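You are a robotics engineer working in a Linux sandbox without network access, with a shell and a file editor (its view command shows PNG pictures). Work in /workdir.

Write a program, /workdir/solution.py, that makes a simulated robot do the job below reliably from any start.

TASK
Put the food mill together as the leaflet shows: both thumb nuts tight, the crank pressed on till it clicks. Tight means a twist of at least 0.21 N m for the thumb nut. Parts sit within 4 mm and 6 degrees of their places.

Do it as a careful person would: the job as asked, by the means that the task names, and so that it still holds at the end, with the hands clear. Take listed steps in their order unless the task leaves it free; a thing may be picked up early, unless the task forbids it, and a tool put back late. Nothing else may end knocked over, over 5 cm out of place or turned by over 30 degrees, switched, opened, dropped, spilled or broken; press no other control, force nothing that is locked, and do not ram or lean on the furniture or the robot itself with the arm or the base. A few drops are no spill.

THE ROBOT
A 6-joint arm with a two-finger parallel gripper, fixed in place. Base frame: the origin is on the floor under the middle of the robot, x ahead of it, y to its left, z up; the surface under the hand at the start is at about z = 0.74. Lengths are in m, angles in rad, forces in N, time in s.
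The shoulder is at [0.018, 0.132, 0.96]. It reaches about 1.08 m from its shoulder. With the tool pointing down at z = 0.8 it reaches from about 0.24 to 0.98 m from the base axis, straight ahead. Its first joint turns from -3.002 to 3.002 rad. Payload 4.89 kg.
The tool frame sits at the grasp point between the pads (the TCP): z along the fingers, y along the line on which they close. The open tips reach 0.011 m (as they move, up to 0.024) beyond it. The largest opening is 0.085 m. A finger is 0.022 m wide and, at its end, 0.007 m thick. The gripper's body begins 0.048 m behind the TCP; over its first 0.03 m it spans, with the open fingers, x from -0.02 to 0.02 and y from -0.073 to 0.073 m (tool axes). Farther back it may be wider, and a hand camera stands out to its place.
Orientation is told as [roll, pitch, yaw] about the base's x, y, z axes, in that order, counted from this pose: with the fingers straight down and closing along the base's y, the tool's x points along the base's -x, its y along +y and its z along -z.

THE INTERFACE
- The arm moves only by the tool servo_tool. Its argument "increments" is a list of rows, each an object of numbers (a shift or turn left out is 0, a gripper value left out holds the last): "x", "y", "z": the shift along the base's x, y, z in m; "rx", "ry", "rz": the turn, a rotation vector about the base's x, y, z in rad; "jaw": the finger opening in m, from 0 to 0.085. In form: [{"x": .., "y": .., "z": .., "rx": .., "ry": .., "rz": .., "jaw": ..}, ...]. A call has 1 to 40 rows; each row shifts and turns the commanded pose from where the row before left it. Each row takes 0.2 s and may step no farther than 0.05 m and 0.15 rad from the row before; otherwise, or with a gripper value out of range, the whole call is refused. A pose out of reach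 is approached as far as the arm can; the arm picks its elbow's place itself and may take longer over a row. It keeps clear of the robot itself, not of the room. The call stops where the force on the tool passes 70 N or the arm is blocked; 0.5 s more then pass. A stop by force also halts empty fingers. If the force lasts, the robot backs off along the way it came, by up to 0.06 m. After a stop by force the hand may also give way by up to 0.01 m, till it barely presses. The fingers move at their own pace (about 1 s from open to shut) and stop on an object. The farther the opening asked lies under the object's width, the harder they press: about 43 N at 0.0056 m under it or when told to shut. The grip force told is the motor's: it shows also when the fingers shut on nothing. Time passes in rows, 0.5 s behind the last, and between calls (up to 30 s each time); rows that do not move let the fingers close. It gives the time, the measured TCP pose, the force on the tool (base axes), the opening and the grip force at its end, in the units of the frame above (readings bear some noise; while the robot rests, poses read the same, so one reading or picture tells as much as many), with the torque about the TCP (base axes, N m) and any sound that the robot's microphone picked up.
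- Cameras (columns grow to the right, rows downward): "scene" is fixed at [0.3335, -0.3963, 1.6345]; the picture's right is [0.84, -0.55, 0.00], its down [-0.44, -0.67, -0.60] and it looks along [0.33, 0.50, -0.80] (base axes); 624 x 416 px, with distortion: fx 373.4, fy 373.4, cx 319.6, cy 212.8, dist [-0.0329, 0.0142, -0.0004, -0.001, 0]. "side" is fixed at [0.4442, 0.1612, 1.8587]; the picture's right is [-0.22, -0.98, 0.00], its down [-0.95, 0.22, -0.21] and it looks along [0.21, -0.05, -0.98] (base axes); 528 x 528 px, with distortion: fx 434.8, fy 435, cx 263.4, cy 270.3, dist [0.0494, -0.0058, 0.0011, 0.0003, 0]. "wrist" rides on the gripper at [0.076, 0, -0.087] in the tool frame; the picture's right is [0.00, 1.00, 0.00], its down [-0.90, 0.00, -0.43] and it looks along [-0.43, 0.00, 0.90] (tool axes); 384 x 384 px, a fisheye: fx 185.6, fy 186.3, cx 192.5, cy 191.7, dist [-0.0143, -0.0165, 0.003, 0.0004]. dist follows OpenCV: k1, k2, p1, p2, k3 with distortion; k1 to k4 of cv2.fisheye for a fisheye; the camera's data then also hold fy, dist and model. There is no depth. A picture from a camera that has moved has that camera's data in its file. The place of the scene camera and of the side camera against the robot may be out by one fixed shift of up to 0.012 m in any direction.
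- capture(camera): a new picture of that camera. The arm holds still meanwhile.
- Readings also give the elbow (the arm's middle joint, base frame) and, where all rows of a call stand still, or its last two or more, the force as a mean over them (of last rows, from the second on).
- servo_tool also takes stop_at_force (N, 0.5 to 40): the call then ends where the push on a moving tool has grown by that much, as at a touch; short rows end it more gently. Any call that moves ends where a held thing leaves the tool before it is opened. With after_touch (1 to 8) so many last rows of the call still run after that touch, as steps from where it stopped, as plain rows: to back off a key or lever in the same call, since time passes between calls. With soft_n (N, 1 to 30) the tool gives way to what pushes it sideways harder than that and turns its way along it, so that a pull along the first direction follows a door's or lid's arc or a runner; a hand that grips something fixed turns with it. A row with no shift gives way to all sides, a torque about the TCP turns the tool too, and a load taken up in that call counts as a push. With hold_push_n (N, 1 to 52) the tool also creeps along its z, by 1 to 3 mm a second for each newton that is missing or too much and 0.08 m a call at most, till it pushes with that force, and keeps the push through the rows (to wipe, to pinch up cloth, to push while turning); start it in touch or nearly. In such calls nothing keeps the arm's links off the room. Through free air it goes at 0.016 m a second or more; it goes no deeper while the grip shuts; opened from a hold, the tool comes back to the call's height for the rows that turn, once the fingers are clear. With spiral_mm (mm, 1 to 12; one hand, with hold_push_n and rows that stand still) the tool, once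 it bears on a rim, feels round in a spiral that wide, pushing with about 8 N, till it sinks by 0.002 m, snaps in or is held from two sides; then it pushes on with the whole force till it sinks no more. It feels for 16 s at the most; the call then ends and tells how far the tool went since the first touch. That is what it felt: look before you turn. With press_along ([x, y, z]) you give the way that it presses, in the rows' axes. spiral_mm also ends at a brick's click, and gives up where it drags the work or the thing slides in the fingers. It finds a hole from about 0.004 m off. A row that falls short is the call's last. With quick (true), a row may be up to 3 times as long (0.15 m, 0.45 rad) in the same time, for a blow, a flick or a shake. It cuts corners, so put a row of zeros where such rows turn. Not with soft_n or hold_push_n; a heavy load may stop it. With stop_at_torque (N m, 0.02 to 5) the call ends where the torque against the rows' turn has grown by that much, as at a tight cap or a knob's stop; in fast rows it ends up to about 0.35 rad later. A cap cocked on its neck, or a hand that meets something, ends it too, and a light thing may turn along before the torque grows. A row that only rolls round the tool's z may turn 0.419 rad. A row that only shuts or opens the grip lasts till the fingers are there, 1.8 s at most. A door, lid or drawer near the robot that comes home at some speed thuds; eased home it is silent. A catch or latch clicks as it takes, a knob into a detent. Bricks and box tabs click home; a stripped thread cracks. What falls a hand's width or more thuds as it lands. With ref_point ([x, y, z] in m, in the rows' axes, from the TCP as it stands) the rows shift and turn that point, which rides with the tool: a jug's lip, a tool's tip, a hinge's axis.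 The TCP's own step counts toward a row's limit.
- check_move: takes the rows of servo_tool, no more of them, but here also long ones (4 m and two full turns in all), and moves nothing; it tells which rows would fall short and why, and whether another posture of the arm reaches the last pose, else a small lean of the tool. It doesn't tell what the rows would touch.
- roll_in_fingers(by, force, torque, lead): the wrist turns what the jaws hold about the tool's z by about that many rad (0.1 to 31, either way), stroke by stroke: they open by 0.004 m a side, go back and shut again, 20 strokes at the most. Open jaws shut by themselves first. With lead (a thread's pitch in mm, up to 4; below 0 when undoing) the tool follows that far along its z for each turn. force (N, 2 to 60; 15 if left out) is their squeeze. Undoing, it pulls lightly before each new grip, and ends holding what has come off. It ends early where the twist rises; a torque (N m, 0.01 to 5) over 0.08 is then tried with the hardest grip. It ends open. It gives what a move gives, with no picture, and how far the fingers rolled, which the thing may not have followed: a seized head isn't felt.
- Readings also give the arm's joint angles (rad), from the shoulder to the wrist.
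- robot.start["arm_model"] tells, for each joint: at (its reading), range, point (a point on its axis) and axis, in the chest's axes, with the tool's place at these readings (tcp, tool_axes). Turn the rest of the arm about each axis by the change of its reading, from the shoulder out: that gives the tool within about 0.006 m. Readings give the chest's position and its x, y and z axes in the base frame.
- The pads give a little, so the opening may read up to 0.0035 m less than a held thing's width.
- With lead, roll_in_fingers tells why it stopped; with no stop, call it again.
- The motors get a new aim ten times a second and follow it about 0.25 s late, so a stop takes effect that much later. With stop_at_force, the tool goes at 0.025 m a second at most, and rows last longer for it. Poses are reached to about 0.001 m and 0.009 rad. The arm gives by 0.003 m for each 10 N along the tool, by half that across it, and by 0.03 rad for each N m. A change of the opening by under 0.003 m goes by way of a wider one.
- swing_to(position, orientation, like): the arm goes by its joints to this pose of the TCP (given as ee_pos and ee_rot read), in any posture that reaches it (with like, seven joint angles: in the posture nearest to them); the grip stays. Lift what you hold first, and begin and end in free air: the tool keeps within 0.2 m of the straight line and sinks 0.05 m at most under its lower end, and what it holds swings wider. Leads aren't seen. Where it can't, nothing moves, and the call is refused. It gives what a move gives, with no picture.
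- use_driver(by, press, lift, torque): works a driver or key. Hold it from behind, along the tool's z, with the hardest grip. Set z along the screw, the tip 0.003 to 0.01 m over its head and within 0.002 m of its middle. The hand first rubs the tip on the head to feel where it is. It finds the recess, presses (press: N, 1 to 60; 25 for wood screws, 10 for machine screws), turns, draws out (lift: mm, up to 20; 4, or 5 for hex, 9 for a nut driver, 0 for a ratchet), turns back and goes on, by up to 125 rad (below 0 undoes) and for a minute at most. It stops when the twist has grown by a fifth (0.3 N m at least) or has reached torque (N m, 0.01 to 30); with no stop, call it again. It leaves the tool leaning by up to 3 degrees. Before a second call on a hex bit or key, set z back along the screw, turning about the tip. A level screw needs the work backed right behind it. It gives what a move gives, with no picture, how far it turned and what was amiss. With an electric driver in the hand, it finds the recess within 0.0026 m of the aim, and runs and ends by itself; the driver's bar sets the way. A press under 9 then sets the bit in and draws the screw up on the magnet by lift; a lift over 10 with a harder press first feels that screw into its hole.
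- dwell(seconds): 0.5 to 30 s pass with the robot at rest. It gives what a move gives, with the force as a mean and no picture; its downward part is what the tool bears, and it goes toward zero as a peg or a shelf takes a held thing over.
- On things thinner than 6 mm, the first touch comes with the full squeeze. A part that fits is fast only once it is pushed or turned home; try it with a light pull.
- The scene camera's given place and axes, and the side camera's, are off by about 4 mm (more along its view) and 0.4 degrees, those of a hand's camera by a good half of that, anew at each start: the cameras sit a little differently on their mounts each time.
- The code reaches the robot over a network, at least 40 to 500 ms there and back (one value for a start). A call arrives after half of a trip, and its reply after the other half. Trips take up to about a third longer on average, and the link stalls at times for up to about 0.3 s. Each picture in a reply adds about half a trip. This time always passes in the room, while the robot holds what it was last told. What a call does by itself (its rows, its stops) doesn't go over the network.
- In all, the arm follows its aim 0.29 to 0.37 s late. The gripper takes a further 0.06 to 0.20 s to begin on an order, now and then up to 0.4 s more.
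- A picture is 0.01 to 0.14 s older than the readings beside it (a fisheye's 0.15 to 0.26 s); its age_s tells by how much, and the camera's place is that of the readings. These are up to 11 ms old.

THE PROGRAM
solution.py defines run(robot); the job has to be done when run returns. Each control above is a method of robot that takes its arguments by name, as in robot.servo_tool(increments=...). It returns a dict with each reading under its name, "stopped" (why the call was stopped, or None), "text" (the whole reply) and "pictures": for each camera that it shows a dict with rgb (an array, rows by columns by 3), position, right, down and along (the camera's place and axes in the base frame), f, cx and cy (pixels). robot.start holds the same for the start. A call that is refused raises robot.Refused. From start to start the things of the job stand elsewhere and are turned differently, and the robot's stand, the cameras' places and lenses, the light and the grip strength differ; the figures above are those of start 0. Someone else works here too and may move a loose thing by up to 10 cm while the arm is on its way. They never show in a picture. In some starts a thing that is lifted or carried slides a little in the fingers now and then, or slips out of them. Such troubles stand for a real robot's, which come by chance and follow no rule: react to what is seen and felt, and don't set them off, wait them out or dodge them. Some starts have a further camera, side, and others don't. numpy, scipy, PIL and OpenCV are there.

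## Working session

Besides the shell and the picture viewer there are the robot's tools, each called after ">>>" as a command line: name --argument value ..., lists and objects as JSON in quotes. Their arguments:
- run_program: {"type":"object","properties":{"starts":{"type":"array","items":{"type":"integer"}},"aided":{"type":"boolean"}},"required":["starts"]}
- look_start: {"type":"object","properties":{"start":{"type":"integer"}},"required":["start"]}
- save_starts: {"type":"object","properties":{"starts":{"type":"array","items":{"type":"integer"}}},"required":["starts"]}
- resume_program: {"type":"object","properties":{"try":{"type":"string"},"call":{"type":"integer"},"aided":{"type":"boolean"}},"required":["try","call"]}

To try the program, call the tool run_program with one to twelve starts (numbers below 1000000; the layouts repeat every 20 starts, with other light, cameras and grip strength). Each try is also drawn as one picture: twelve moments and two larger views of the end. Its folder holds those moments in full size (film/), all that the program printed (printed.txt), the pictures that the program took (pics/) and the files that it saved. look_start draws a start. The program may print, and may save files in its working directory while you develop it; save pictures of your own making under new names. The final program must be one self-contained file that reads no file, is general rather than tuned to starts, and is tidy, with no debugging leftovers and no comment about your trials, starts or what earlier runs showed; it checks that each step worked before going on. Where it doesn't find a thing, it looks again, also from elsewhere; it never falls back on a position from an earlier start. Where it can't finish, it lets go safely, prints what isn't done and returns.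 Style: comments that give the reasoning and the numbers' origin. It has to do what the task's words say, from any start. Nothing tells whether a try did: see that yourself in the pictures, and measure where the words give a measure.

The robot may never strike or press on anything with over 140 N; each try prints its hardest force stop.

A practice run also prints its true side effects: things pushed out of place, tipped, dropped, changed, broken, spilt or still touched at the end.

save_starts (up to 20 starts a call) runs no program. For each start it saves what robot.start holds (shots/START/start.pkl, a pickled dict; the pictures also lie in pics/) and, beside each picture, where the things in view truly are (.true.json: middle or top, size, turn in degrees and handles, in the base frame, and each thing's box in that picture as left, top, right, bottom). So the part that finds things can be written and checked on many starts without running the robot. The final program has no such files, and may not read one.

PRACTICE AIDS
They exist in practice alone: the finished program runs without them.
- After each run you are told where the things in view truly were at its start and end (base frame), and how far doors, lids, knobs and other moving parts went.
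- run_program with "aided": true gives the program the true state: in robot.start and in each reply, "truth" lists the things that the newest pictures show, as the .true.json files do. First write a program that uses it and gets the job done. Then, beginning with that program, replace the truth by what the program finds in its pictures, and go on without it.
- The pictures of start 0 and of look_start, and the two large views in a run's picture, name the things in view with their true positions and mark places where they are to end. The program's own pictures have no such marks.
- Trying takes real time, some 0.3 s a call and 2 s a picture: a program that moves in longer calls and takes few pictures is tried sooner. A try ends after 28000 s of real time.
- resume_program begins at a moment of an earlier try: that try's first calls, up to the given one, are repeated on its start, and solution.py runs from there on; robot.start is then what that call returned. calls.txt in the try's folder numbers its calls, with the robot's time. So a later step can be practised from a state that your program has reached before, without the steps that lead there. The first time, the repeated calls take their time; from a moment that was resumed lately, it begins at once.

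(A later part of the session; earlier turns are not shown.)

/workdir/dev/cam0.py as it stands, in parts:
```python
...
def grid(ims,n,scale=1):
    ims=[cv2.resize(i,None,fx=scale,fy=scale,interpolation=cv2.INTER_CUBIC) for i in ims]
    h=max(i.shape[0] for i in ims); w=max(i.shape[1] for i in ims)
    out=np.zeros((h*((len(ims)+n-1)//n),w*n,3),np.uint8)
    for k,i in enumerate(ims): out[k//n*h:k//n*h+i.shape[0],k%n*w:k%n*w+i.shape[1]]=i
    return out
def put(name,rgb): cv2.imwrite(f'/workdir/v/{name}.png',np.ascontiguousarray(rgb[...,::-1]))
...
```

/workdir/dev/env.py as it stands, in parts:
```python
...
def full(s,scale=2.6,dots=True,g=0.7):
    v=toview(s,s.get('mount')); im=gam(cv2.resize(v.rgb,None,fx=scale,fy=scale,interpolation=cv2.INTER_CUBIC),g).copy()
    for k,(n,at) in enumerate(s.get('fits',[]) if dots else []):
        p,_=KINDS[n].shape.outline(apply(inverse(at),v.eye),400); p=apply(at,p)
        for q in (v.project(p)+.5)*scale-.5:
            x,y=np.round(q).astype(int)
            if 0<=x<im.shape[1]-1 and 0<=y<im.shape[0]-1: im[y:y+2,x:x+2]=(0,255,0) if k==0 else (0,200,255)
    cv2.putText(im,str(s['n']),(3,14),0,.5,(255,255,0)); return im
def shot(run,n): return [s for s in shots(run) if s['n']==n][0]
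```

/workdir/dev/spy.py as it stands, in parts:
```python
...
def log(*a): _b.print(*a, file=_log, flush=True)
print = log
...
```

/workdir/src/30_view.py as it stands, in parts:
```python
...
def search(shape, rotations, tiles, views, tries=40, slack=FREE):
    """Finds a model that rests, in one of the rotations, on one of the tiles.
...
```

>>> run_program --starts '[54,55,58,59,65,69,63,67,70,72,76,77]'

```text
start 54: the program ran to its end; ended at 1049 s after 423 calls; force stops 0; side effects: none; picture: runs/029_start54/film.png
truly, at the start (base frame, m): mill stand middle [0.655, 0.195, 0.823], turned -90.0 degrees; pulp bowl middle [0.528, 0.431, 0.776], turned 7.0 degrees; mill hopper middle [0.762, 0.472, 0.782], turned -95.0 degrees; sieve disc middle [0.486, 0.112, 0.749], turned 110.0 degrees; mill rotor middle [0.803, 0.124, 0.789], turned -64.0 degrees; bridge bar middle [0.8, -0.11, 0.769], turned -90.0 degrees; thumb nut middle [0.745, -0.066, 0.758], turned 41.0 degrees; thumb nut middle [0.519, -0.266, 0.748], turned -107.0 degrees; mill crank middle [0.535, -0.071, 0.772], turned 93.0 degrees; mill parts board middle [0.675, -0.11, 0.754], turned -90.0 degrees
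truly, at the end (base frame, m): mill stand middle [0.655, 0.195, 0.823], turned -90.0 degrees; pulp bowl middle [0.653, 0.196, 0.78], turned 54.0 degrees; mill hopper middle [0.655, 0.195, 0.842], turned -90.0 degrees; sieve disc middle [0.656, 0.195, 0.823], turned 93.0 degrees; mill rotor middle [0.656, 0.195, 0.869], turned -71.0 degrees; bridge bar middle [0.655, 0.195, 0.88], turned 90.0 degrees; thumb nut middle [0.655, 0.105, 0.893], turned 27.0 degrees; thumb nut middle [0.655, 0.285, 0.893], turned 2.0 degrees; mill crank middle [0.658, 0.164, 0.932], turned -87.0 degrees; bowl board middle [0.682, 0.479, 0.745], turned -95.0 degrees; blue t-shirt middle [0.655, 0.76, 0.772], its own corners (two of the hem, then the upper outer ends) [[0.65, 0.839, 0.741], [0.659, 0.767, 0.741], [0.556, 0.71, 0.741], [0.731, 0.814, 0.741]], the middle of its top edge [0.632, 0.676, 0.745], 20% lying open

start 55: the program ran to its end; ended at 1165 s after 566 calls; force stops 0; side effects: none; picture: runs/029_start55/film.png
truly, at the start (base frame, m): mill stand middle [0.659, 0.116, 0.823], turned -173.0 degrees; pulp bowl middle [0.431, 0.177, 0.766], turned -161.0 degrees; mill hopper middle [0.578, 0.37, 0.782], turned 96.0 degrees; sieve disc middle [0.429, -0.124, 0.755], turned 98.0 degrees; mill rotor middle [0.645, -0.135, 0.804], turned -180.0 degrees; bridge bar middle [0.75, -0.21, 0.769], turned -90.0 degrees; thumb nut middle [0.498, -0.258, 0.758], turned -126.0 degrees; thumb nut middle [0.482, -0.371, 0.748], turned -30.0 degrees; mill crank middle [0.544, -0.069, 0.766], turned -94.0 degrees; bowl board middle [0.614, 0.4, 0.745], turned -86.0 degrees
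truly, at the end (base frame, m): mill stand middle [0.659, 0.116, 0.823], turned -173.0 degrees; pulp bowl middle [0.659, 0.117, 0.78], turned -159.0 degrees; mill hopper middle [0.659, 0.117, 0.842], turned 7.0 degrees; sieve disc middle [0.66, 0.116, 0.823], turned 73.0 degrees; mill rotor middle [0.659, 0.116, 0.869], turned -154.0 degrees; bridge bar middle [0.66, 0.117, 0.88], turned 7.0 degrees; thumb nut middle [0.749, 0.127, 0.893], turned -102.0 degrees; thumb nut middle [0.57, 0.105, 0.893], turned 15.0 degrees; mill crank middle [0.629, 0.112, 0.932], turned -173.0 degrees; bowl board middle [0.614, 0.4, 0.745], turned -86.0 degrees; blue t-shirt middle [0.604, 0.66, 0.772], its own corners (two of the hem, then the upper outer ends) [[0.6, 0.739, 0.741], [0.608, 0.667, 0.741], [0.506, 0.611, 0.741], [0.681, 0.715, 0.741]], the middle of its top edge [0.582, 0.576, 0.745], 20% lying open

start 58: the program ran to its end; ended at 1220 s after 436 calls; force stops 0; side effects: none; picture: runs/029_start58/film.png
truly, at the start (base frame, m): mill stand middle [0.471, 0.083, 0.823], turned -22.0 degrees; pulp bowl middle [0.434, 0.335, 0.772], turned 113.0 degrees; mill hopper middle [0.756, 0.38, 0.782], turned 95.0 degrees; sieve disc middle [0.64, -0.11, 0.757], turned -32.0 degrees; mill rotor middle [0.495, -0.292, 0.799], turned -94.0 degrees; bridge bar middle [0.75, -0.26, 0.769], turned -90.0 degrees; thumb nut middle [0.647, -0.354, 0.758], turned -15.0 degrees; thumb nut middle [0.554, -0.433, 0.748], turned -169.0 degrees; mill crank middle [0.856, -0.28, 0.766], turned -90.0 degrees; bowl board middle [0.625, 0.35, 0.745], turned -90.0 degrees
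truly, at the end (base frame, m): mill stand middle [0.471, 0.083, 0.823], turned -22.0 degrees; pulp bowl middle [0.472, 0.082, 0.78], turned 66.0 degrees; mill hopper middle [0.471, 0.082, 0.842], turned 159.0 degrees; sieve disc middle [0.471, 0.083, 0.823], turned -27.0 degrees; mill rotor middle [0.471, 0.083, 0.869], turned -61.0 degrees; bridge bar middle [0.472, 0.083, 0.88], turned -21.0 degrees; thumb nut middle [0.387, 0.116, 0.893], turned -135.0 degrees; thumb nut middle [0.555, 0.05, 0.893], turned -172.0 degrees; mill crank middle [0.443, 0.094, 0.932], turned 158.0 degrees; mill parts board middle [0.625, -0.26, 0.754], turned -90.0 degrees; checked tea towel middle [0.58, -0.528, 0.766], its own corners [[0.592, -0.46, 0.741], [0.484, -0.494, 0.741], [0.52, -0.588, 0.741], [0.603, -0.482, 0.779]], 21% lying open

start 59: the program ran to its end; ended at 1149 s after 503 calls; force stops 0; side effects: none; picture: runs/029_start59/film.png
truly, at the start (base frame, m): mill stand middle [0.546, 0.116, 0.823], turned 8.0 degrees; pulp bowl middle [0.484, 0.344, 0.776], turned -5.0 degrees; mill hopper middle [0.692, 0.407, 0.782], turned -90.0 degrees; sieve disc middle [0.462, -0.088, 0.759], turned 171.0 degrees; mill rotor middle [0.645, -0.117, 0.799], turned -70.0 degrees; bridge bar middle [0.736, -0.137, 0.769], turned -86.0 degrees; thumb nut middle [0.759, 0.016, 0.751], turned -176.0 degrees; thumb nut middle [0.483, -0.316, 0.748], turned 39.0 degrees; mill crank middle [0.627, -0.273, 0.772], turned 164.0 degrees; checked tea towel middle [0.58, -0.428, 0.766], its own corners [[0.592, -0.36, 0.741], [0.485, -0.394, 0.741], [0.52, -0.488, 0.741], [0.605, -0.38, 0.778]], 21% lying open; mill parts board middle [0.612, -0.146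, 0.754], turned -86.0 degrees
truly, at the end (base frame, m): mill stand middle [0.546, 0.116, 0.823], turned 8.0 degrees; pulp bowl middle [0.546, 0.117, 0.78], turned -33.0 degrees; mill hopper middle [0.547, 0.116, 0.842], turned -172.0 degrees; sieve disc middle [0.547, 0.115, 0.823], turned -171.0 degrees; mill rotor middle [0.546, 0.115, 0.869], turned -31.0 degrees; bridge bar middle [0.547, 0.116, 0.88], turned 8.0 degrees; thumb nut middle [0.457, 0.104, 0.893], turned 66.0 degrees; thumb nut middle [0.635, 0.129, 0.893], turned 116.0 degrees; mill crank middle [0.516, 0.11, 0.932], turned -172.0 degrees; bowl board middle [0.612, 0.407, 0.745], turned -90.0 degrees; blue t-shirt middle [0.604, 0.71, 0.772], its own corners (two of the hem, then the upper outer ends) [[0.6, 0.789, 0.741], [0.608, 0.717, 0.741], [0.506, 0.661, 0.741], [0.681, 0.765, 0.741]], the middle of its top edge [0.582, 0.626, 0.745], 20% lying open

start 65: the program ran to its end; ended at 1070 s after 439 calls; force stops 0; side effects: none; picture: runs/029_start65/film.png
truly, at the start (base frame, m): mill stand middle [0.711, 0.032, 0.823], turned -93.0 degrees; pulp bowl middle [0.531, 0.304, 0.772], turned -106.0 degrees; mill hopper middle [0.746, 0.32, 0.782], turned 1.0 degrees; sieve disc middle [0.575, -0.322, 0.759], turned -53.0 degrees; mill rotor middle [0.557, -0.016, 0.789], turned 100.0 degrees; bridge bar middle [0.85, -0.26, 0.769], turned -90.0 degrees; thumb nut middle [0.734, -0.397, 0.758], turned -50.0 degrees; thumb nut middle [0.542, -0.111, 0.748], turned -112.0 degrees; mill crank middle [0.864, -0.049, 0.762], turned -34.0 degrees; mill parts board middle [0.725, -0.26, 0.754], turned -90.0 degrees
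truly, at the end (base frame, m): mill stand middle [0.711, 0.032, 0.823], turned -93.0 degrees; pulp bowl middle [0.711, 0.033, 0.78], turned -40.0 degrees; mill hopper middle [0.71, 0.032, 0.842], turned -93.0 degrees; sieve disc middle [0.71, 0.034, 0.823], turned 16.0 degrees; mill rotor middle [0.71, 0.032, 0.869], turned 107.0 degrees; bridge bar middle [0.711, 0.033, 0.88], turned -93.0 degrees; thumb nut middle [0.706, -0.058, 0.893], turned -71.0 degrees; thumb nut middle [0.715, 0.122, 0.893], turned -106.0 degrees; mill crank middle [0.708, 0.001, 0.932], turned -92.0 degrees; bowl board middle [0.719, 0.36, 0.745], turned -89.0 degrees; blue t-shirt middle [0.704, 0.61, 0.772], its own corners (two of the hem, then the upper outer ends) [[0.7, 0.689, 0.741], [0.708, 0.617, 0.741], [0.606, 0.561, 0.741], [0.781, 0.665, 0.741]], the middle of its top edge [0.682, 0.526, 0.745], 20% lying open

start 69: the program ran to its end; ended at 1093 s after 405 calls; force stops 0; side effects: none; picture: runs/029_start69/film.png
truly, at the start (base frame, m): mill stand middle [0.632, 0.141, 0.823], turned 94.0 degrees; pulp bowl middle [0.522, 0.42, 0.773], turned 157.0 degrees; mill hopper middle [0.753, 0.483, 0.782], turned -135.0 degrees; sieve disc middle [0.596, -0.101, 0.759], turned 74.0 degrees; mill rotor middle [0.57, -0.228, 0.799], turned 92.0 degrees; bridge bar middle [0.85, -0.16, 0.769], turned -90.0 degrees; thumb nut middle [0.716, -0.025, 0.758], turned 158.0 degrees; thumb nut middle [0.782, -0.064, 0.758], turned 145.0 degrees; mill crank middle [0.813, 0.154, 0.762], turned 58.0 degrees; bowl board middle [0.702, 0.454, 0.745], turned -86.0 degrees; blue t-shirt middle [0.705, 0.71, 0.772], its own corners (two of the hem, then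 the upper outer ends) [[0.7, 0.789, 0.741], [0.709, 0.717, 0.741], [0.606, 0.66, 0.741], [0.781, 0.764, 0.741]], the middle of its top edge [0.682, 0.626, 0.745], 20% lying open
truly, at the end (base frame, m): mill stand middle [0.632, 0.141, 0.823], turned 94.0 degrees; pulp bowl middle [0.632, 0.14, 0.78], turned 54.0 degrees; mill hopper middle [0.632, 0.141, 0.842], turned -86.0 degrees; sieve disc middle [0.633, 0.14, 0.823], turned 129.0 degrees; mill rotor middle [0.632, 0.141, 0.869], turned 134.0 degrees; bridge bar middle [0.632, 0.14, 0.88], turned -85.0 degrees; thumb nut middle [0.639, 0.051, 0.893], turned 109.0 degrees; thumb nut middle [0.625, 0.231, 0.893], turned 131.0 degrees; mill crank middle [0.63, 0.171, 0.932], turned 94.0 degrees; mill parts board middle [0.725, -0.16, 0.754], turned -90.0 degrees; checked tea towel middle [0.68, -0.428, 0.766], its own corners [[0.692, -0.36, 0.741], [0.584, -0.394, 0.741], [0.62, -0.488, 0.741], [0.705, -0.38, 0.778]], 21% lying open

start 63: the program ran to its end; ended at 1263 s after 517 calls; force stops 0; side effects: none; picture: runs/029_start63/film.png
truly, at the start (base frame, m): mill stand middle [0.684, 0.152, 0.823], turned 101.0 degrees; pulp bowl middle [0.414, 0.332, 0.771], turned 145.0 degrees; mill hopper middle [0.755, 0.497, 0.782], turned 161.0 degrees; sieve disc middle [0.503, 0.116, 0.749], turned -155.0 degrees; mill rotor middle [0.644, -0.084, 0.804], turned 180.0 degrees; bridge bar middle [0.749, -0.16, 0.769], turned -90.0 degrees; thumb nut middle [0.677, 0.007, 0.753], turned -175.0 degrees; thumb nut middle [0.678, -0.267, 0.758], turned 24.0 degrees; mill crank middle [0.584, -0.008, 0.762], turned -177.0 degrees; bowl board middle [0.615, 0.457, 0.745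], turned -90.0 degrees; food mill leaflet middle [0.913, 0.144, 0.873], turned -90.0 degrees; mill parts board middle [0.624, -0.159, 0.754], turned -90.0 degrees
truly, at the end (base frame, m): mill stand middle [0.678, 0.153, 0.823], turned 105.0 degrees; pulp bowl middle [0.678, 0.153, 0.78], turned 59.0 degrees; mill hopper middle [0.678, 0.154, 0.842], turned 104.0 degrees; sieve disc middle [0.677, 0.152, 0.823], turned -133.0 degrees; mill rotor middle [0.677, 0.153, 0.869], turned -136.0 degrees; bridge bar middle [0.678, 0.152, 0.88], turned -76.0 degrees; thumb nut middle [0.655, 0.241, 0.893], turned -19.0 degrees; thumb nut middle [0.7, 0.066, 0.893], turned -10.0 degrees; mill crank middle [0.67, 0.183, 0.932], turned 105.0 degrees; mill parts board middle [0.624, -0.159, 0.754], turned -90.0 degrees; checked tea towel middle [0.58, -0.428, 0.766], its own corners [[0.592, -0.36, 0.741], [0.484, -0.394, 0.741], [0.52, -0.488, 0.741], [0.605, -0.38, 0.778]], 21% lying open

start 67: the program ran to its end; ended at 1098 s after 385 calls; force stops 0; side effects: none; picture: runs/029_start67/film.png
truly, at the start (base frame, m): mill stand middle [0.676, 0.151, 0.823], turned 11.0 degrees; pulp bowl middle [0.448, 0.382, 0.774], turned -106.0 degrees; mill hopper middle [0.717, 0.497, 0.782], turned 5.0 degrees; sieve disc middle [0.431, -0.008, 0.755], turned 174.0 degrees; mill rotor middle [0.561, -0.144, 0.799], turned 40.0 degrees; bridge bar middle [0.75, -0.16, 0.769], turned -90.0 degrees; thumb nut middle [0.581, -0.257, 0.758], turned 90.0 degrees; thumb nut middle [0.487, -0.315, 0.748], turned -29.0 degrees; mill crank middle [0.872, -0.132, 0.77], turned -161.0 degrees; mill parts board middle [0.625, -0.16, 0.754], turned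 -90.0 degrees; checked tea towel middle [0.58, -0.428, 0.766], its own corners [[0.592, -0.36, 0.741], [0.484, -0.394, 0.741], [0.52, -0.488, 0.741], [0.605, -0.38, 0.778]], 21% lying open
truly, at the end (base frame, m): mill stand middle [0.676, 0.151, 0.823], turned 11.0 degrees; pulp bowl middle [0.677, 0.151, 0.78], turned -142.0 degrees; mill hopper middle [0.677, 0.15, 0.842], turned 11.0 degrees; sieve disc middle [0.676, 0.15, 0.823], turned -173.0 degrees; mill rotor middle [0.676, 0.15, 0.869], turned 70.0 degrees; bridge bar middle [0.675, 0.151, 0.88], turned 10.0 degrees; thumb nut middle [0.588, 0.134, 0.893], turned 85.0 degrees; thumb nut middle [0.765, 0.168, 0.893], turned 46.0 degrees; mill crank middle [0.706, 0.156, 0.932], turned 11.0 degrees; mill parts board middle [0.625, -0.16, 0.754], turned -90.0 degrees; checked tea towel middle [0.58, -0.428, 0.766], its own corners [[0.592, -0.36, 0.741], [0.484, -0.394, 0.741], [0.52, -0.488, 0.741], [0.605, -0.38, 0.778]], 21% lying open

start 70: the program ran to its end; ended at 1459 s after 490 calls; force stops 0; side effects: none; picture: runs/029_start70/film.png
truly, at the start (base frame, m): mill stand middle [0.658, -0.021, 0.823], turned 161.0 degrees; pulp bowl middle [0.455, 0.32, 0.775], turned -153.0 degrees; mill hopper middle [0.792, 0.31, 0.782], turned 179.0 degrees; sieve disc middle [0.445, -0.373, 0.757], turned -131.0 degrees; mill rotor middle [0.64, -0.248, 0.804], turned -179.0 degrees; bridge bar middle [0.746, -0.32, 0.769], turned -89.0 degrees; thumb nut middle [0.475, -0.13, 0.748], turned 30.0 degrees; thumb nut middle [0.673, -0.445, 0.758], turned 39.0 degrees; mill crank middle [0.799, -0.375, 0.763], turned -106.0 degrees; food mill leaflet middle [0.92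, -0.005, 0.873], turned -90.0 degrees; bowl board middle [0.628, 0.315, 0.745], turned -90.0 degrees; mill parts board middle [0.621, -0.323, 0.754], turned -89.0 degrees
truly, at the end (base frame, m): mill stand middle [0.658, -0.021, 0.823], turned 161.0 degrees; pulp bowl middle [0.659, -0.022, 0.78], turned 162.0 degrees; mill hopper middle [0.658, -0.022, 0.842], turned 160.0 degrees; sieve disc middle [0.658, -0.022, 0.823], turned -150.0 degrees; mill rotor middle [0.658, -0.022, 0.868], turned -161.0 degrees; bridge bar middle [0.657, -0.021, 0.88], turned -20.0 degrees; thumb nut middle [0.573, 0.009, 0.893], turned 33.0 degrees; thumb nut middle [0.743, -0.051, 0.893], turned 36.0 degrees; mill crank middle [0.686, -0.032, 0.932], turned -21.0 degrees; bowl board middle [0.628, 0.315, 0.745], turned -90.0 degrees; blue t-shirt middle [0.604, 0.56, 0.772], its own corners (two of the hem, then the upper outer ends) [[0.6, 0.639, 0.741], [0.608, 0.567, 0.741], [0.506, 0.511, 0.741], [0.681, 0.615, 0.741]], the middle of its top edge [0.582, 0.476, 0.745], 20% lying open

start 72: the program ran to its end; ended at 1160 s after 410 calls; force stops 0; side effects: none; picture: runs/029_start72/film.png
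truly, at the start (base frame, m): mill stand middle [0.651, 0.122, 0.823], turned -151.0 degrees; pulp bowl middle [0.425, 0.274, 0.771], turned 94.0 degrees; mill hopper middle [0.705, 0.4, 0.782], turned -90.0 degrees; sieve disc middle [0.446, 0.018, 0.749], turned 77.0 degrees; mill rotor middle [0.473, -0.139, 0.799], turned -151.0 degrees; bridge bar middle [0.725, -0.223, 0.769], turned -89.0 degrees; thumb nut middle [0.764, -0.033, 0.748], turned -30.0 degrees; thumb nut middle [0.415, -0.289, 0.748], turned -22.0 degrees; mill crank middle [0.628, -0.289, 0.778], turned -46.0 degrees; bowl board middle [0.625, 0.4, 0.745], turned -90.0 degrees
truly, at the end (base frame, m): mill stand middle [0.651, 0.122, 0.823], turned -151.0 degrees; pulp bowl middle [0.651, 0.122, 0.78], turned 74.0 degrees; mill hopper middle [0.651, 0.121, 0.842], turned -151.0 degrees; sieve disc middle [0.651, 0.122, 0.823], turned 66.0 degrees; mill rotor middle [0.651, 0.122, 0.868], turned -114.0 degrees; bridge bar middle [0.652, 0.122, 0.88], turned 30.0 degrees; thumb nut middle [0.572, 0.078, 0.893], turned -40.0 degrees; thumb nut middle [0.73, 0.166, 0.893], turned -27.0 degrees; mill crank middle [0.625, 0.107, 0.932], turned -151.0 degrees; bowl board middle [0.625, 0.4, 0.745], turned -90.0 degrees; blue t-shirt middle [0.605, 0.66, 0.772], its own corners (two of the hem, then the upper outer ends) [[0.6, 0.739, 0.741], [0.609, 0.667, 0.741], [0.506, 0.61, 0.741], [0.681, 0.714, 0.741]], the middle of its top edge [0.582, 0.576, 0.745], 20% lying open

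start 76: the program ran to its end; ended at 1112 s after 442 calls; force stops 0; side effects: none; picture: runs/029_start76/film.png
truly, at the start (base frame, m): mill stand middle [0.646, 0.112, 0.823], turned -2.0 degrees; pulp bowl middle [0.5, 0.352, 0.776], turned 154.0 degrees; mill hopper middle [0.742, 0.509, 0.782], turned 27.0 degrees; sieve disc middle [0.467, -0.238, 0.759], turned -179.0 degrees; mill rotor middle [0.528, -0.094, 0.799], turned 18.0 degrees; bridge bar middle [0.75, -0.16, 0.769], turned -90.0 degrees; thumb nut middle [0.592, -0.249, 0.758], turned 17.0 degrees; thumb nut middle [0.669, -0.32, 0.748], turned 102.0 degrees; mill crank middle [0.659, -0.131, 0.772], turned 9.0 degrees; mill parts board middle [0.625, -0.16, 0.754], turned -90.0 degrees; checked tea towel middle [0.58, -0.428, 0.766], its own corners [[0.592, -0.36, 0.741], [0.484, -0.394, 0.741], [0.52, -0.488, 0.741], [0.605, -0.38, 0.778]], 21% lying open
truly, at the end (base frame, m): mill stand middle [0.646, 0.112, 0.823], turned -2.0 degrees; pulp bowl middle [0.646, 0.113, 0.78], turned 118.0 degrees; mill hopper middle [0.646, 0.111, 0.842], turned -2.0 degrees; sieve disc middle [0.646, 0.111, 0.823], turned -121.0 degrees; mill rotor middle [0.646, 0.111, 0.869], turned 36.0 degrees; bridge bar middle [0.647, 0.112, 0.88], turned -2.0 degrees; thumb nut middle [0.556, 0.116, 0.893], turned -7.0 degrees; thumb nut middle [0.735, 0.109, 0.893], turned 169.0 degrees; mill crank middle [0.616, 0.112, 0.932], turned 179.0 degrees; bowl board middle [0.606, 0.435, 0.745], turned -81.0 degrees; blue t-shirt middle [0.605, 0.71, 0.772], its own corners (two of the hem, then the upper outer ends) [[0.6, 0.789, 0.741], [0.609, 0.717, 0.741], [0.506, 0.66, 0.741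], [0.681, 0.764, 0.741]], the middle of its top edge [0.582, 0.626, 0.745], 20% lying open

start 77: the program ran to its end; ended at 1251 s after 496 calls; force stops 0; side effects: none; picture: runs/029_start77/film.png
truly, at the start (base frame, m): mill stand middle [0.36, 0.54, 0.823], turned 46.0 degrees; pulp bowl middle [0.05, 0.694, 0.776], turned -8.0 degrees; mill hopper middle [0.219, 0.84, 0.782], turned -48.0 degrees; sieve disc middle [0.512, 0.168, 0.756], turned 20.0 degrees; mill rotor middle [0.475, 0.313, 0.799], turned 41.0 degrees; bridge bar middle [0.668, 0.449, 0.769], turned -45.0 degrees; thumb nut middle [0.587, 0.593, 0.753], turned 7.0 degrees; thumb nut middle [0.559, 0.381, 0.758], turned 37.0 degrees; mill crank middle [0.633, 0.348, 0.772], turned -165.0 degrees; bowl board middle [0.16, 0.787, 0.745], turned -48.0 degrees; mill parts board middle [0.58, 0.36, 0.754], turned -45.0 degrees
truly, at the end (base frame, m): mill stand middle [0.36, 0.54, 0.823], turned 46.0 degrees; pulp bowl middle [0.359, 0.541, 0.78], turned -49.0 degrees; mill hopper middle [0.359, 0.54, 0.842], turned -134.0 degrees; sieve disc middle [0.359, 0.541, 0.823], turned 71.0 degrees; mill rotor middle [0.359, 0.541, 0.869], turned 86.0 degrees; bridge bar middle [0.359, 0.54, 0.88], turned 46.0 degrees; thumb nut middle [0.422, 0.605, 0.893], turned -32.0 degrees; thumb nut middle [0.297, 0.475, 0.893], turned -4.0 degrees; mill crank middle [0.379, 0.563, 0.932], turned 47.0 degrees; bowl board middle [0.16, 0.787, 0.745], turned -48.0 degrees; blue t-shirt middle [-0.042, 0.965, 0.771], its own corners (two of the hem, then the upper outer ends) [[-0.099, 1.017, 0.741], [-0.042, 0.972, 0.741], [-0.074, 0.86, 0.741], [-0.024, 1.058, 0.741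]], the middle of its top edge [0.004, 0.89, 0.745], 21% lying open
```

```bash
cd /workdir; cp -r src old/src_d; dev/brief.sh runs/029_* | grep -v -E '^[0-9]+: (bowl|sieve disc|hopper|rotor|crank) .* e0\.[6-9][0-9]$|food mill is together' | cut -c1-150
```

```text
== runs/029_start54
26: bowl [-1. -1.6 14.7] 0.2 e0.84 
55: hopper [-1. 0.2 70.1] 0.0 e0.86 
#104 Setback: the sieve disc met something over its place.
87: sieve disc [ 0.2 -0.2 74.7] 0.8 e0.75 
121: rotor [ 0.7 0.1 78.9] 0.2 e0.78 
153: bridge bar [ -1.4 0.9 135.6] 0.4 e0.82  shove [-1.3 -0. 3.3] pecks 3
198: thumb nut [-90.1 -0.1 146.2] 3.9 e0.80  tw0.45/26
282: thumb nut [ 89.4 -0.9 145.8] 5.9 e0.77  tw0.45/25 tw0.46/5
377: crank [ 0.4 1.9 164.1] 0.8 e0.77 
== runs/029_start55
26: bowl [ 0.5 -0.8 14.4] 0.2 e0.79 
55: hopper [ 0.1 -0.6 69.5] 0.1 e0.76 
93: sieve disc [ 0.1 0.4 74.2] 0.5 e0.69 
121: rotor [ 0.7 0.4 78.2] 0.4 e0.65 
153: bridge bar [ -1. -0.4 134.7] 0.3 e0.76  shove [-1.3 0.9 2.5] pecks 2
194: thumb nut [-89.9 -0.6 145.3] 1.8 e0.66  tw0.41/48 tw0.37/48
357: thumb nut [ 89.2 -0.6 145.4] 4.1 e0.72  tw0.37/48 tw0.39/48
520: crank [ 0.4 0. 163.9] 1.3 e0.67 
== runs/029_start58
26: bowl [-1.2 0.5 14. ] 0.5 e0.83 
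54: hopper [-0.7 0.1 69.8] 0.1 e0.85 
86: sieve disc [-0.7 0.3 74.3] 0.5 e0.71 
114: rotor [ 0.4 0.3 78.5] 0.1 e0.77 
149: bridge bar [ -0.6 -0.6 134.8] 0.4 e0.79  shove [-1.4 -0.5 2.2]
186: thumb nut [-88.9 0.4 145.4] 5.9 e0.77  tw0.46/19
261: thumb nut [ 89.9 0.3 145.3] 3.7 e0.79  tw0.49/32
   #365  w 0.0002 26.9 heard: thud | stopped in row 18: the held thing left the tool; the commanded pose is now the measured one
#365 Setback: the arm stopped on its way.
#374  near crank [(0.36, [0.4626, 0.0577, 0.9084], 165), (0.35, [0.4675, 0.0577, 0.9023], 169)]
#380  grasp inf None None
#380  grasp inf None None
#380  grasp 12.754195627291672 183 9
#398  grasp 11.492231367136531 181 21
351: crank [ 0.9 -0.5 163.4] 0.2 e0.82 
== runs/029_start59
26: bowl [-0.8 -0.7 14.8] 0.7 e0.79 
54: hopper [-0.5 -0.7 70. ] 0.2 e0.86 
86: sieve disc [-0. -1.7 75.6] 1.4 e0.73  downs 2
119: rotor [-0.9 -0.5 79.1] 0.2 e0.73 
153: bridge bar [ -0.3 -0.4 135.5] 0.7 e0.85  shove [-0.3 -0.7 2.4] pecks 6
210: thumb nut [-88.5 -0.7 145.6] 4.0 e0.81  tw0.46/30
298: thumb nut [ 90.9 -0.6 145.6] 4.1 e0.77  tw0.44/48 tw0.43/48
459: crank [ 1.1 0.2 163.7] 1.1 e0.77 
== runs/029_start63
thumb nut 0.4661621577732988 [ 0.6734 -0.0044  0.7591]
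26: bowl [-0.4 -0.6 14.7] 0.3 e0.82 
54: hopper [ 0.5 -0.2 70.1] 0.2 e0.78 
86: sieve disc [ 0.2 1.4 74.4] 0.2 e0.72 
116: rotor [ 0.1 0.2 78.6] 0.4 e0.68 
149: bridge bar [ -1.4 -1.2 134.7] 2.6 e0.78  shove [-0.8 -0.4 2.7]
   #200  w 0.0 18.8 stopped in row 12: the held thing left the tool; the commanded pose is now the measured one
#200 Setback: the arm stopped on its way.
#209  near thumb nut [(0.04, [0.6996, 0.0098, 0.7566], 26), (0.02, [0.701, -0.0048, 0.7523], 30)]
186: thumb nut [-90.3 -0.3 145.3] 2.9 e0.68  tw0.41/48 tw0.44/48
#378  grasp inf None None
#378  grasp inf None None
#378  grasp 11.486785039856112 54 14
#384 Setback: the fingers met something at the thumb nut.
#392  grasp inf None None
#392  grasp inf None None
#392  grasp 14.045152721960703 147 29
#410  grasp 10.757006108016501 143 32
372: thumb nut [ 90.4 0.4 145. ] 5.2 e0.68  tw0.45/11
473: crank [ 1.2 -0.2 163.6] 0.5 e0.71 
== runs/029_start65
26: bowl [-1.1 0.7 15.1] 0.4 e0.82 
56: hopper [-1.8 0.3 70.5] 0.3 e0.85 
88: sieve disc [-1.2 0.4 74.5] 0.4 e0.61 
120: rotor [ 0.3 -0.7 79.5] 0.5 e0.69 
153: bridge bar [ -2.2 0.7 135.8] 1.0 e0.79  shove [-3. -0. 3.3] pecks 7
214: thumb nut [-91.2 -0.2 146. ] 6.5 e0.75  tw0.45/25 tw0.53/5
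311: thumb nut [ 88.8 0.2 146. ] 3.8 e0.76  tw0.46/24
#399  near crank [(0.59, [0.8344, -0.0287, 0.7435], 16), (0.37, [0.9435, -0.0052, 0.7608], 104)]
#399  near crank [(0.59, [0.8344, -0.0287, 0.7435], 16), (0.59, [0.8344, -0.0287, 0.7435], 16)]
393: crank [ 0.3 -0.4 164.4] 1.4 e0.74 
== runs/029_start67
26: bowl [ 0.3 -0.2 14.5] 0.3 e0.84 
54: hopper [ 0.8 -0.5 70.1] 0.2 e0.81 
86: sieve disc [-0.5 -0.3 74.7] 0.3 e0.75 
116: rotor [-0.7 -0.1 78.6] 0.1 e0.74 
148: bridge bar [ -1.1 0.6 135. ] 0.6 e0.83  shove [-0.3 0.4 3.4]
185: thumb nut [-89.4 0.2 145.6] 2.8 e0.80  tw0.45/23
264: thumb nut [ 89.4 0.6 145.5] 4.1 e0.81  tw0.47/19
341: crank [ 0.5 -0.6 164.1] 0.7 e0.79 
== runs/029_start69
26: bowl [-1.1 -0.6 14.4] 0.6 e0.84 
56: hopper [ 0.1 -0.2 70. ] 0.3 e0.89 
88: sieve disc [ 0.7 -0.4 74.2] 0.6 e0.78 
116: rotor [-1. -1. 78.8] 0.4 e0.78 
149: bridge bar [ -1.2 -0.6 134.8] 0.7 e0.83  shove [-0.5 -0.2 2.5] pecks 2
190: thumb nut [-90. -0.7 145.5] 5.0 e0.75  tw0.47/30
278: thumb nut [ 89.6 0.5 145.3] 4.6 e0.77  tw0.46/27
361: crank [ 0.6 -0.2 163.7] 1.1 e0.79 
== runs/029_start70
crank 0.4921038383761849 [0.4364 0.2377 0.7588]
#26  near stand [(0.43, [0.6563, -0.0198, 0.7354], 0), (0.43, [0.656, -0.021, 0.7343], 0)]
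26: bowl [ 1.3 -0.7 14.4] 0.4 e0.83 
56: hopper [-0.2 -0.7 70.1] 0.1 e0.78 
88: sieve disc [ 0.2 -0.7 74.5] 0.7 e0.71 
116: rotor [ 0.1 0.8 78.9] 0.2 e0.69 
149: bridge bar [ -1.3 0. 135.4] 0.7 e0.80  shove [-1.3 -0.4 2.6]
187: thumb nut [-89.9 1.3 145.8] 4.1 e0.77  tw0.47/28
273: thumb nut [ 89.3 0.9 145.6] 4.6 e0.70  tw0.52/15
#352  near crank [(0.35, [0.5277, 0.1517, 0.7558], 83), (0.35, [0.5276, 0.1513, 0.7557], 86)]
#352  near crank [(0.36, [0.4402, 0.4106, 0.7556], 71), (0.35, [0.5277, 0.1517, 0.7558], 83)]
#358  near crank [(0.36, [0.5314, 0.1514, 0.7513], 84), (0.36, [0.5317, 0.1517, 0.7509], 83)]
#358  near crank [(0.36, [0.5314, 0.1514, 0.7513], 84), (0.36, [0.5314, 0.1514, 0.7513], 84)]
#380  grasp 18.27926502590204 179 38
#386 Setback: the fingers met something at the crank.
#394  near crank [(0.58, [0.8338, -0.3541, 0.7638], 80), (0.57, [0.8345, -0.3544, 0.7642], 85)]
#394  near crank [(0.58, [0.8338, -0.3541, 0.7638], 80), (0.58, [0.8338, -0.3541, 0.7638], 80)]
#394  grasp 20.355465163330138 179 36
#400 Setback: the fingers met something at the crank.
#408  near crank [(0.58, [0.8337, -0.3539, 0.7641], 82), (0.58, [0.8337, -0.3539, 0.7641], 81)]
#408  near crank [(0.58, [0.8337, -0.3539, 0.7641], 82), (0.58, [0.8337, -0.3539, 0.7641], 82)]
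#408  grasp 22.595748730650836 179 37
#414 Setback: the fingers met something at the crank.
#422  near crank [(0.58, [0.833, -0.3536, 0.7643], 81), (0.57, [0.833, -0.3536, 0.7643], 81)]
#422  near crank [(0.58, [0.833, -0.3536, 0.7643], 81), (0.58, [0.833, -0.3536, 0.7643], 81)]
#422  grasp 24.624959118667103 194 37
#428 Setback: the fingers met something at the crank.
#436  near crank [(0.59, [0.8331, -0.3531, 0.7627], 75), (0.58, [0.8329, -0.3532, 0.764], 80)]
#436  near crank [(0.59, [0.8331, -0.3531, 0.7627], 75), (0.59, [0.8331, -0.3531, 0.7627], 75)]
#436  grasp 23.081347793398102 181 19
#443 Setback: the crank is not in the fingers as it should be.
#452  grasp 20.158969239659164 181 32
346: crank [ 0.3 0. 164.2] 0.6 e0.75 
== runs/029_start72
26: bowl [-0.3 -1. 14.3] 0.3 e0.85 
56: hopper [ 0.5 0.7 69.8] 0.1 e0.83  pecks 2
93: sieve disc [ 0.4 -0.2 74.3] 0.1 e0.79 
121: rotor [ 0.2 -0. 78.8] 0.1 e0.75 
   #165  w 0.0 24.7 stopped in row 6: the held thing left the tool; the commanded pose is now the measured one
#166 Setback: the bridge bar is not in the fingers as it should be.
153: bridge bar [ -1.3 0.4 135. ] 0.6 e0.82  shove [-0.6 0.5 1.5] pecks 2 downs 2
215: thumb nut [-90.2 -1.3 145.8] 5.3 e0.79  tw0.46/10
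283: thumb nut [ 89.4 -0.6 145.5] 2.6 e0.77  tw0.46/25
366: crank [ 0. -0.5 164.4] 0.1 e0.76 
== runs/029_start76
26: bowl [-0.3 -0. 14.4] 0.4 e0.83 
56: hopper [-0.3 0.7 69.8] 0.2 e0.81 
88: sieve disc [-0.3 -0.4 74.2] 0.4 e0.68 
116: rotor [-0.1 0.1 78.7] 0.3 e0.68 
149: bridge bar [ -1.6 -0.6 135.1] 0.8 e0.80  shove [-1.3 -0.2 3.1]
186: thumb nut [-90.4 1.1 145.4] 5.8 e0.70  tw0.46/6
#258  hover [ 0.5917 -0.2494  0.7507] 2.2 0.06 
#258 Setback: the thumb nut is no longer where it was.
248: thumb nut [ 89.6 0.2 145.7] 2.3 e0.77  tw0.45/30 tw0.48/35
398: crank [ -0.2 0.4 164. ] 0.8 e0.77 
== runs/029_start77
thumb nut 0.46367558871695186 [0.2158 1.1209 0.7425]
26: bowl [ 0.7 1.2 14.5] 0.4 e0.83 
55: hopper [ 0.1 -0.7 69.7] 0.1 e0.84  downs 2
91: sieve disc [-1.2 -2.2 73.8] 0.6 e0.75  downs 2
124: rotor [ 1.4 0. 77.9] 0.1 e0.75 
159: bridge bar [ -0.8 -0.6 135. ] 0.5 e0.84  shove [-0.8 -0.8 2.9] pecks 4
208: thumb nut [-90.6 -1.8 145.4] 5.0 e0.79  tw0.45/25
#297  near thumb nut []
#297  near thumb nut [(0.28, [0.1444, 1.079, 0.7374], 20), (0.28, [0.143, 1.0849, 0.7308], 16)]
#303  near thumb nut [(0.32, [0.2062, 1.0924, 0.7615], 96), (0.14, [0.1945, 1.0858, 0.7443], 23)]
#303  near thumb nut [(0.32, [0.2062, 1.0924, 0.7615], 96), (0.32, [0.2062, 1.0924, 0.7615], 96)]
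#325  near thumb nut [(0.26, [0.1488, 1.0692, 0.7628], 75), (0.24, [0.1434, 1.0882, 0.736], 33)]
#325  near thumb nut [(0.26, [0.1488, 1.0692, 0.7628], 75), (0.26, [0.1488, 1.0692, 0.7628], 75)]
#331  near thumb nut [(0.53, [0.079, 1.1197, 0.7509], 39), (0.46, [0.0787, 1.1203, 0.7499], 39)]
#331  near thumb nut [(0.53, [0.079, 1.1197, 0.7509], 39), (0.53, [0.079, 1.1197, 0.7509], 39)]
#331  grasp inf None None
#331  grasp inf None None
#331  grasp inf None None
#331 Setback: the thumb nut cannot be gripped as it lies.
#339  near thumb nut [(0.36, [0.0741, 1.1085, 0.7503], 21), (0.3, [0.0789, 1.1017, 0.7564], 67)]
#339  near thumb nut [(0.36, [0.0741, 1.1085, 0.7503], 21), (0.36, [0.0741, 1.1085, 0.7503], 21)]
#345  near thumb nut [(0.41, [0.0811, 1.1198, 0.7468], 30), (0.29, [0.0755, 1.1097, 0.7582], 120)]
#345  near thumb nut [(0.41, [0.0811, 1.1198, 0.7468], 30), (0.41, [0.0811, 1.1198, 0.7468], 30)]
#367  grasp inf None None
#367  grasp inf None None
#367  grasp 11.902337227780551 130 19
#385  near thumb nut [(0.55, [0.2197, 0.8462, 0.7626], 91), (0.55, [0.2197, 0.8462, 0.7625], 91)]
#385  near thumb nut [(0.55, [0.2197, 0.8462, 0.7626], 91), (0.55, [0.2197, 0.8462, 0.7626], 91)]
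#385  grasp 15.390093747446747 158 36
291: thumb nut [ 90.2 -1.6 145.5] 5.1 e0.74  tw0.47/13
452: crank [ 0.9 0.3 163.9] 0.3 e0.77 
```

```bash
cd /workdir && cat > dev/seg.sh <<'EOF'
#!/bin/bash
# seg.sh run from to
awk -v a=$2 -v b=$3 '/^#[0-9]+ /{n=substr($1,2)+0} n>=a && n<=b' /workdir/runs/$1/log.txt | grep -v ' captu ' | sed -E "s/'//g; s/stop_at_force/saf/; s/the commanded pose is now the measured one//; s/ F \[[^]]*\]//; s/ +/ /g" | cut -c1-${4:-200}
EOF
chmod +x dev/seg.sh; dev/seg.sh 029_start54 98 107; echo; dev/seg.sh 029_start72 160 167; echo; grep -n '  mill' runs/029_start63/log.txt | sed -E 's/ +/ /g' | awk '{printf "%s; ", $0}'
```

```text
#98 servo {n: 2, d: [0.0, 0.0, 0.0], jaw: 0.0} 234.2 [0.4854, 0.1111, 0.7709] [0.22, 0.07, 0.24] T [0.01, 0.0, 0.03] w 0.0196 38.6 
#99 servo {saf: 12, n: 6, d: [0.0, 0.0, 35.0]} 236.7 [0.4855, 0.1119, 0.8051] [0.4, 0.04, -0.46] T [-0.05, 0.01, 0.02] w 0.0196 38.4 
 hold [-0.3 0.4 -0. ] [-0.7 0.3 -0.2] edge 0.65 -> 0.72 
#101 servo {n: 11, d: [168.1, 83.3, 152.8]} 240.3 [0.6543, 0.1962, 0.9582] [0.84, 0.01, -0.61] T [-0.01, 0.03, 0.04] w 0.0196 39.1 
 hold [ 0.3 0.5 -0.1] [-0.2 -0.5 -0.7] edge 0.71 -> 0.83 
 mill 1 [-0.1 0.2 0. ] -0.02 edge 0.87 from 0.86 
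#103 servo {saf: 4, n: 6, d: [0.2, -0.8, -104.6]} 245.8 [0.6546, 0.1933, 0.8538] [0.15, 0.75, 0.72] T [-0.03, 0.0, -0.02] w 0.0196 38.5 stopped in row 6: the force on the tool changed by as much as wa
#104 servo {n: 2, d: [0.0, 0.0, 0.0]} 246.9 [0.6546, 0.1933, 0.8539] [-0.03, -0.05, 0.09] T [-0.03, 0.04, 0.01] w 0.0196 38.9 
Setback: the sieve disc met something over its place.
#105 servo {n: 4, d: [0.0, 0.0, 0.0]} 248.4 [0.6546, 0.1933, 0.8539] [-0.02, -0.07, -0.15] T [-0.02, 0.04, -0.03] w 0.0196 38.9 
#106 servo {saf: 12, n: 4, d: [0.0, 0.0, 55.0]} 251.8 [0.6569, 0.1932, 0.91] [0.02, -0.05, -0.51] T [0.01, 0.02, 0.03] w 0.0196 38.6 
#107 servo {n: 6, d: [-1.1, 0.7, 48.9]} 254.0 [0.6535, 0.1943, 0.9582] [-0.21, -0.01, -0.64] T [0.0, 0.0, -0.01] w 0.0196 38.9 

#160 servo {n: 12, d: [-41.0, 113.4, -51.8], jaw: 0.044} 379.7 [0.7241, -0.2213, 0.84] [-0.23, -0.27, 0.17] T [0.0, 0.02, 0.02] w 0.0449 0.0 
 hover [ 0.7245 -0.2227 0.7634] 0.4 0.9 
#162 servo {saf: 4, n: 4, d: [0.4, -0.5, -55.1]} 383.9 [0.7241, -0.22, 0.7847] [-0.22, -0.03, -0.1] T [0.02, 0.0, -0.01] w 0.0449 0.0 
 hover [ 0.7245 -0.2228 0.7636] 0.4 0.8 
#164 servo {n: 2, d: [0.0, 0.0, 0.0], jaw: 0.0} 386.7 [0.7241, -0.2201, 0.7848] [-0.05, -0.21, 0.3] T [-0.06, 0.02, 0.04] w 0.0283 32.8 
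#165 servo {saf: 12, n: 6, d: [0.0, 0.0, 35.0]} 389.2 [0.7251, -0.2223, 0.819] [-0.41, 0.75, 1.1] T [0.06, 0.04, 0.0] w 0.0 24.7 stopped in row 6: the held thing left the tool; 
#166 servo {n: 2, d: [0.0, 0.0, 0.0]} 390.6 [0.7251, -0.2223, 0.8189] [0.05, -0.2, -0.09] T [0.0, -0.02, -0.01] w 0.0 24.1 
Setback: the bridge bar is not in the fingers as it should be.
#167 servo {n: 4, d: [0.0, 0.0, 0.0]} 392.4 [0.7251, -0.2223, 0.8189] [0.17, 0.26, -0.04] T [-0.01, -0.05, 0.01] w 0.0 25.0 

61: mill 1 [-0.8 -0.3 0. ] -0.16 edge 0.76 from 0.73 ; 65: mill 1 [-0.3 -0.8 -0. ] -0.06 edge 0.77 from 0.67 ; 79: mill 3 [ 0.1 0.4 -0. ] 0.07 edge 0.83 from 0.81 ; 104: mill 1 [0.1 0.9 0. ] -0.05 edge 0.74 from 0.71 ; 108: mill 1 [ 0.1 1. -0. ] -0.04 edge 0.79 from 0.72 ; 128: mill 3 [-0.3 -0.6 0. ] 0.02 edge 0.78 from 0.77 ; 153: mill 1 [ 0.2 -0.2 0. ] 0.02 edge 0.85 from 0.83 ; 157: mill 1 [0.2 0.1 0. ] -0.02 edge 0.75 from 0.72 ; 175: mill 3 [0.1 0.1 0. ] 0.05 edge 0.75 from 0.75 ; 200: mill 1 [-0.5 -0.4 -0. ] -0.09 edge 0.80 from 0.77 ; 204: mill 1 [ 0.3 -0.1 0. ] 0.03 edge 0.77 from 0.76 ; 226: mill 3 [-0.1 -0.1 0. ] -0.05 edge 0.78 from 0.78 ; 251: mill 1 [ 0.1 -0.4 0. ] -0.32 edge 0.58 from 0.57 ; 255: mill 1 [ 0.3 -0.3 0. ] -0.22 edge 0.60 from 0.58 ; 281: mill 3 [-0.2 -0.1 0. ] 0.1 edge 0.73 from 0.72 ; 337: mill 1 [0.2 0.2 0. ] -0.0 edge 0.73 from 0.72 ; 341: mill 1 [0.4 0.6 0. ] -0.05 edge 0.70 from 0.66 ; 363: mill 3 [-0.1 -0.1 0. ] -0.04 edge 0.74 from 0.73 ; 497: mill 3 [0.3 0.1 0. ] -0.05 edge 0.74 from 0.72 ; 568: mill 1 [-0.8 1.1 0. ] -0.06 edge 0.73 from 0.65 ; 572: mill 1 [-0.7 0.8 0. ] -0.04 edge 0.68 from 0.64 ; 594: mill 3 [-5.8 1.4 0. ] 3.53 edge 0.72 from 0.33 ; 633: mill 3 [-0.3 -0.1 -0. ] -0.03 edge 0.69 from 0.67 ; 658: mill 1 [ 0.5 -0.3 0. ] -0.14 edge 0.72 from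 0.68 ; 662: mill 1 [0.4 0.2 0. ] -0.01 edge 0.72 from 0.69 ; 682: mill 3 [0.1 0.1 0. ] -0.02 edge 0.72 from 0.71 ; 694: mill 3 [-0.1 -0.1 0. ] 0.01 edge 0.73 from 0.73 ; 
```

```bash
cd /workdir && dev/seg.sh 029_start63 411 434 230
```

```text
#411 servo {n: 16, d: [53.2, 48.7, -14.9], jaw: 0.039} 916.1 [0.4629, 0.1318, 0.8173] [0.11, -0.05, 0.26] T [0.01, 0.0, -0.01] w 0.0395 0.0 
 hover [0.5095 0.1113 0.7531] 91.4 0.87 
#413 servo {saf: 4, n: 4, d: [26.8, -11.4, -46.6]} 920.0 [0.4889, 0.1208, 0.7705] [-0.1, -0.11, 0.11] T [-0.02, 0.0, 0.0] w 0.0395 0.1 
 hover [0.5095 0.1113 0.7531] 91.2 0.79 
#415 servo {n: 2, d: [0.0, 0.0, 0.0], jaw: 0.0} 922.0 [0.4888, 0.1205, 0.7713] [0.34, -0.21, 0.75] T [-0.02, -0.06, 0.0] w 0.026 23.8 
#416 servo {saf: 12, n: 6, d: [0.0, 0.0, 35.0]} 924.6 [0.4891, 0.1213, 0.8057] [0.09, 0.14, -0.06] T [0.02, -0.01, 0.03] w 0.026 23.8 
 hold [-0.4 -0.1 -0.2] [0.3 0.5 0.2] edge 0.69 -> 0.81 
#418 servo {n: 26, d: [168.2, 134.9, 156.5]} 931.3 [0.6577, 0.2558, 0.9618] [0.33, 0.17, 0.23] T [-0.01, 0.01, -0.01] w 0.026 23.6 
 hold [-0.4 0.2 0.1] [-0.2 -1.2 0.1] edge 0.65 -> 0.75 
 mill 1 [-0.8 1.1 0. ] -0.06 edge 0.73 from 0.65 
#420 servo {saf: 4, n: 3, d: [-0.2, 0.4, -24.3]} 933.9 [0.6569, 0.2563, 0.9378] [0.01, -0.45, -0.28] T [-0.01, -0.02, 0.04] w 0.026 23.9 
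 hold [-0.3 0.1 0.3] [-0.1 -0.3 0.3] edge 0.79 -> 0.82 
 mill 1 [-0.7 0.8 0. ] -0.04 edge 0.68 from 0.64 
#422 servo {n: 3, d: [0.0, 0.3, -5.7]} 935.7 [0.657, 0.2563, 0.9319] [0.26, 0.14, -0.13] T [0.01, -0.01, 0.0] w 0.026 23.1 
#423 servo {saf: 2, n: 13, d: [0.1, 0.0, -10.9]} 937.9 [0.6575, 0.256, 0.9266] T [0.01, -0.01, -0.02] w 0.026 23.9 stopped in row 8: the force on the tool changed by as much as was asked; the commanded pose now lies on the rows li
#424 servo {n: 2, d: [0.0, 0.0, 0.0]} 939.2 [0.6575, 0.256, 0.9267] [-0.11, 0.26, -0.13] T [-0.02, 0.02, -0.02] w 0.026 24.2 
#425 servo {hold_push_n: 5, spiral_mm: 4, press_along: [0, 0, -1], n: 3, d: [0.0, 0.0, 0.0]} 955.0 [0.6453, 0.2571, 0.9134] [-0.12, 0.04, 3.65] T [0.01, -0.17, 0.01] w 0.0262 23.6 the tool went since the first touch: [-0.0121, 0.0
 hold [ 0.9 -0. 0.1] [-0. -2.7 -0.1] edge 0.53 -> 0.77 
 peck [[-6.6, -9.3, -14.9]] [0. 0. 0.]
#427 servo {n: 1, d: [0.0, 0.0, 0.0]} 956.4 [0.6453, 0.2571, 0.9133] [0.92, 0.62, 9.18] T [-0.06, -0.14, 0.04] w 0.0262 24.1 
#428 servo {saf: 3, n: 9, d: [0.0, 0.0, -10.0]} 957.7 [0.6453, 0.2571, 0.9133] T [0.0, -0.01, 0.0] w 0.0262 24.2 stopped in row 3: the force on the tool changed by as much as was asked; the commanded pose now lies on the rows line
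#429 servo {n: 2, d: [0.0, 0.0, 0.0]} 959.0 [0.6452, 0.257, 0.9134] [2.51, 1.61, -0.1] T [-0.05, -0.18, 0.07] w 0.0262 23.8 
 hold [ 0.1 -0. -0.1] [ 0.1 -0.3 0.1] edge 0.75 -> 0.77 
 down [-11.4 0.9 6.2] 2.4 [ 2.51 1.61 -0.1 ] [-0.05 -0.18 0.07]
#431 servo {n: 2, d: [0.0, 0.0, 0.0], jaw: 0.039} 960.7 [0.6448, 0.2561, 0.9133] [0.54, 0.46, -0.09] T [-0.01, 0.01, -0.03] w 0.0391 0.1 
#432 servo {saf: 8, n: 4, d: [-20.5, 33.7, 21.7]} 963.8 [0.6252, 0.2893, 0.9349] [-0.44, -0.34, 0.1] T [0.01, 0.01, -0.05] w 0.0391 0.0 
#433 servo {n: 18, d: [75.0, 39.0, 42.9], jaw: 0.085} 968.3 [0.6994, 0.3285, 0.9778] [-0.16, 0.23, 0.2] T [0.03, -0.01, 0.02] w 0.0853 0.0 
```

```bash
cd /workdir && python3 - <<'EOF'
import glob,re,collections
R=collections.defaultdict(list); N=collections.Counter(); msgs=collections.Counter()
for f in sorted(glob.glob('runs/029_*/log.txt')+glob.glob('runs/02[12]_*/log.txt')):
    for l in open(f):
        if l.startswith('PART'): p=l.split()[1]; N[p]+=1
        if 'spiral_mm' in l:
            m=re.search(r'first touch: \[([^]]*)\]',l)
            v=[float(x)*1e3 for x in m.group(1).split(',')] if m else [0,0,0]
            R[p].append('%.1f/%.0f'%((v[0]**2+v[1]**2)**.5,v[2])); msgs[re.sub(r'[-\d.]+','',l[m.end():] if m else 'none')[:120].strip()]+=1
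for p in R: print(p,N[p],len(R[p]),*R[p])
print(msgs)
EOF
grep '^#425' runs/029_start63/log.txt | cut -c200-; grep '^#103' runs/029_start54/log.txt
cd dev; export OMP_NUM_THREADS=1; python3 - <<'EOF'
from env import *
A=[full(shot('029_start77',n),1.3) for n in (327,329,331)]+[full(shot('029_start70',n),1.3) for n in (378,382)]+[full(shot('029_start54',102),1.3)]
put('a',grid(A,3))
EOF
```

```text
thumb 52 36 0.5/-13 0.1/0 0.1/0 3.6/-14 1.7/-13 1.3/-13 1.1/-10 0.4/-0 0.1/-0 3.3/-13 0.1/-0 0.7/-13 1.4/-13 0.8/-0 0.1/-0 2.2/-14 1.0/-13 0.1/0 0.1/-0 0.6/-12 0.4/-13 1.1/-13 0.5/-13 0.1/-0 12.1/-1 1.9/-13 0.1/-0 0.2/-0 0.0/0 0.9/-13 0.2/0 2.0/-13 0.4/-1 0.2/-0 0.4/2 1.6/-13
crank 26 5 0.4/-1 0.7/-1 0.6/-1 0.4/-0 0.2/-12
Counter({'| stopped in row : it sank and bears again, or is held from two sides; the commanded pose is now the measured one': 26, '': 10, '| heard: snap | stopped in row : it sank and bears again, or is held from two sides; the commanded pose is now the meas': 5})
262 23.6 the tool went since the first touch: [-0.0121, 0.0007, -0.0009]
#103 servo {'stop_at_force': 4, 'n': 6, 'd': [0.2, -0.8, -104.6]} 245.8 [0.6546, 0.1933, 0.8538] F [0.5, 0.4, 0.1] [0.15, 0.75, 0.72] T [-0.03, 0.0, -0.02] w 0.0196 38.5 stopped in row 6: the force on the tool changed by as much as was asked; the commanded pose now lies on the row's line, as far along as the tool got
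```

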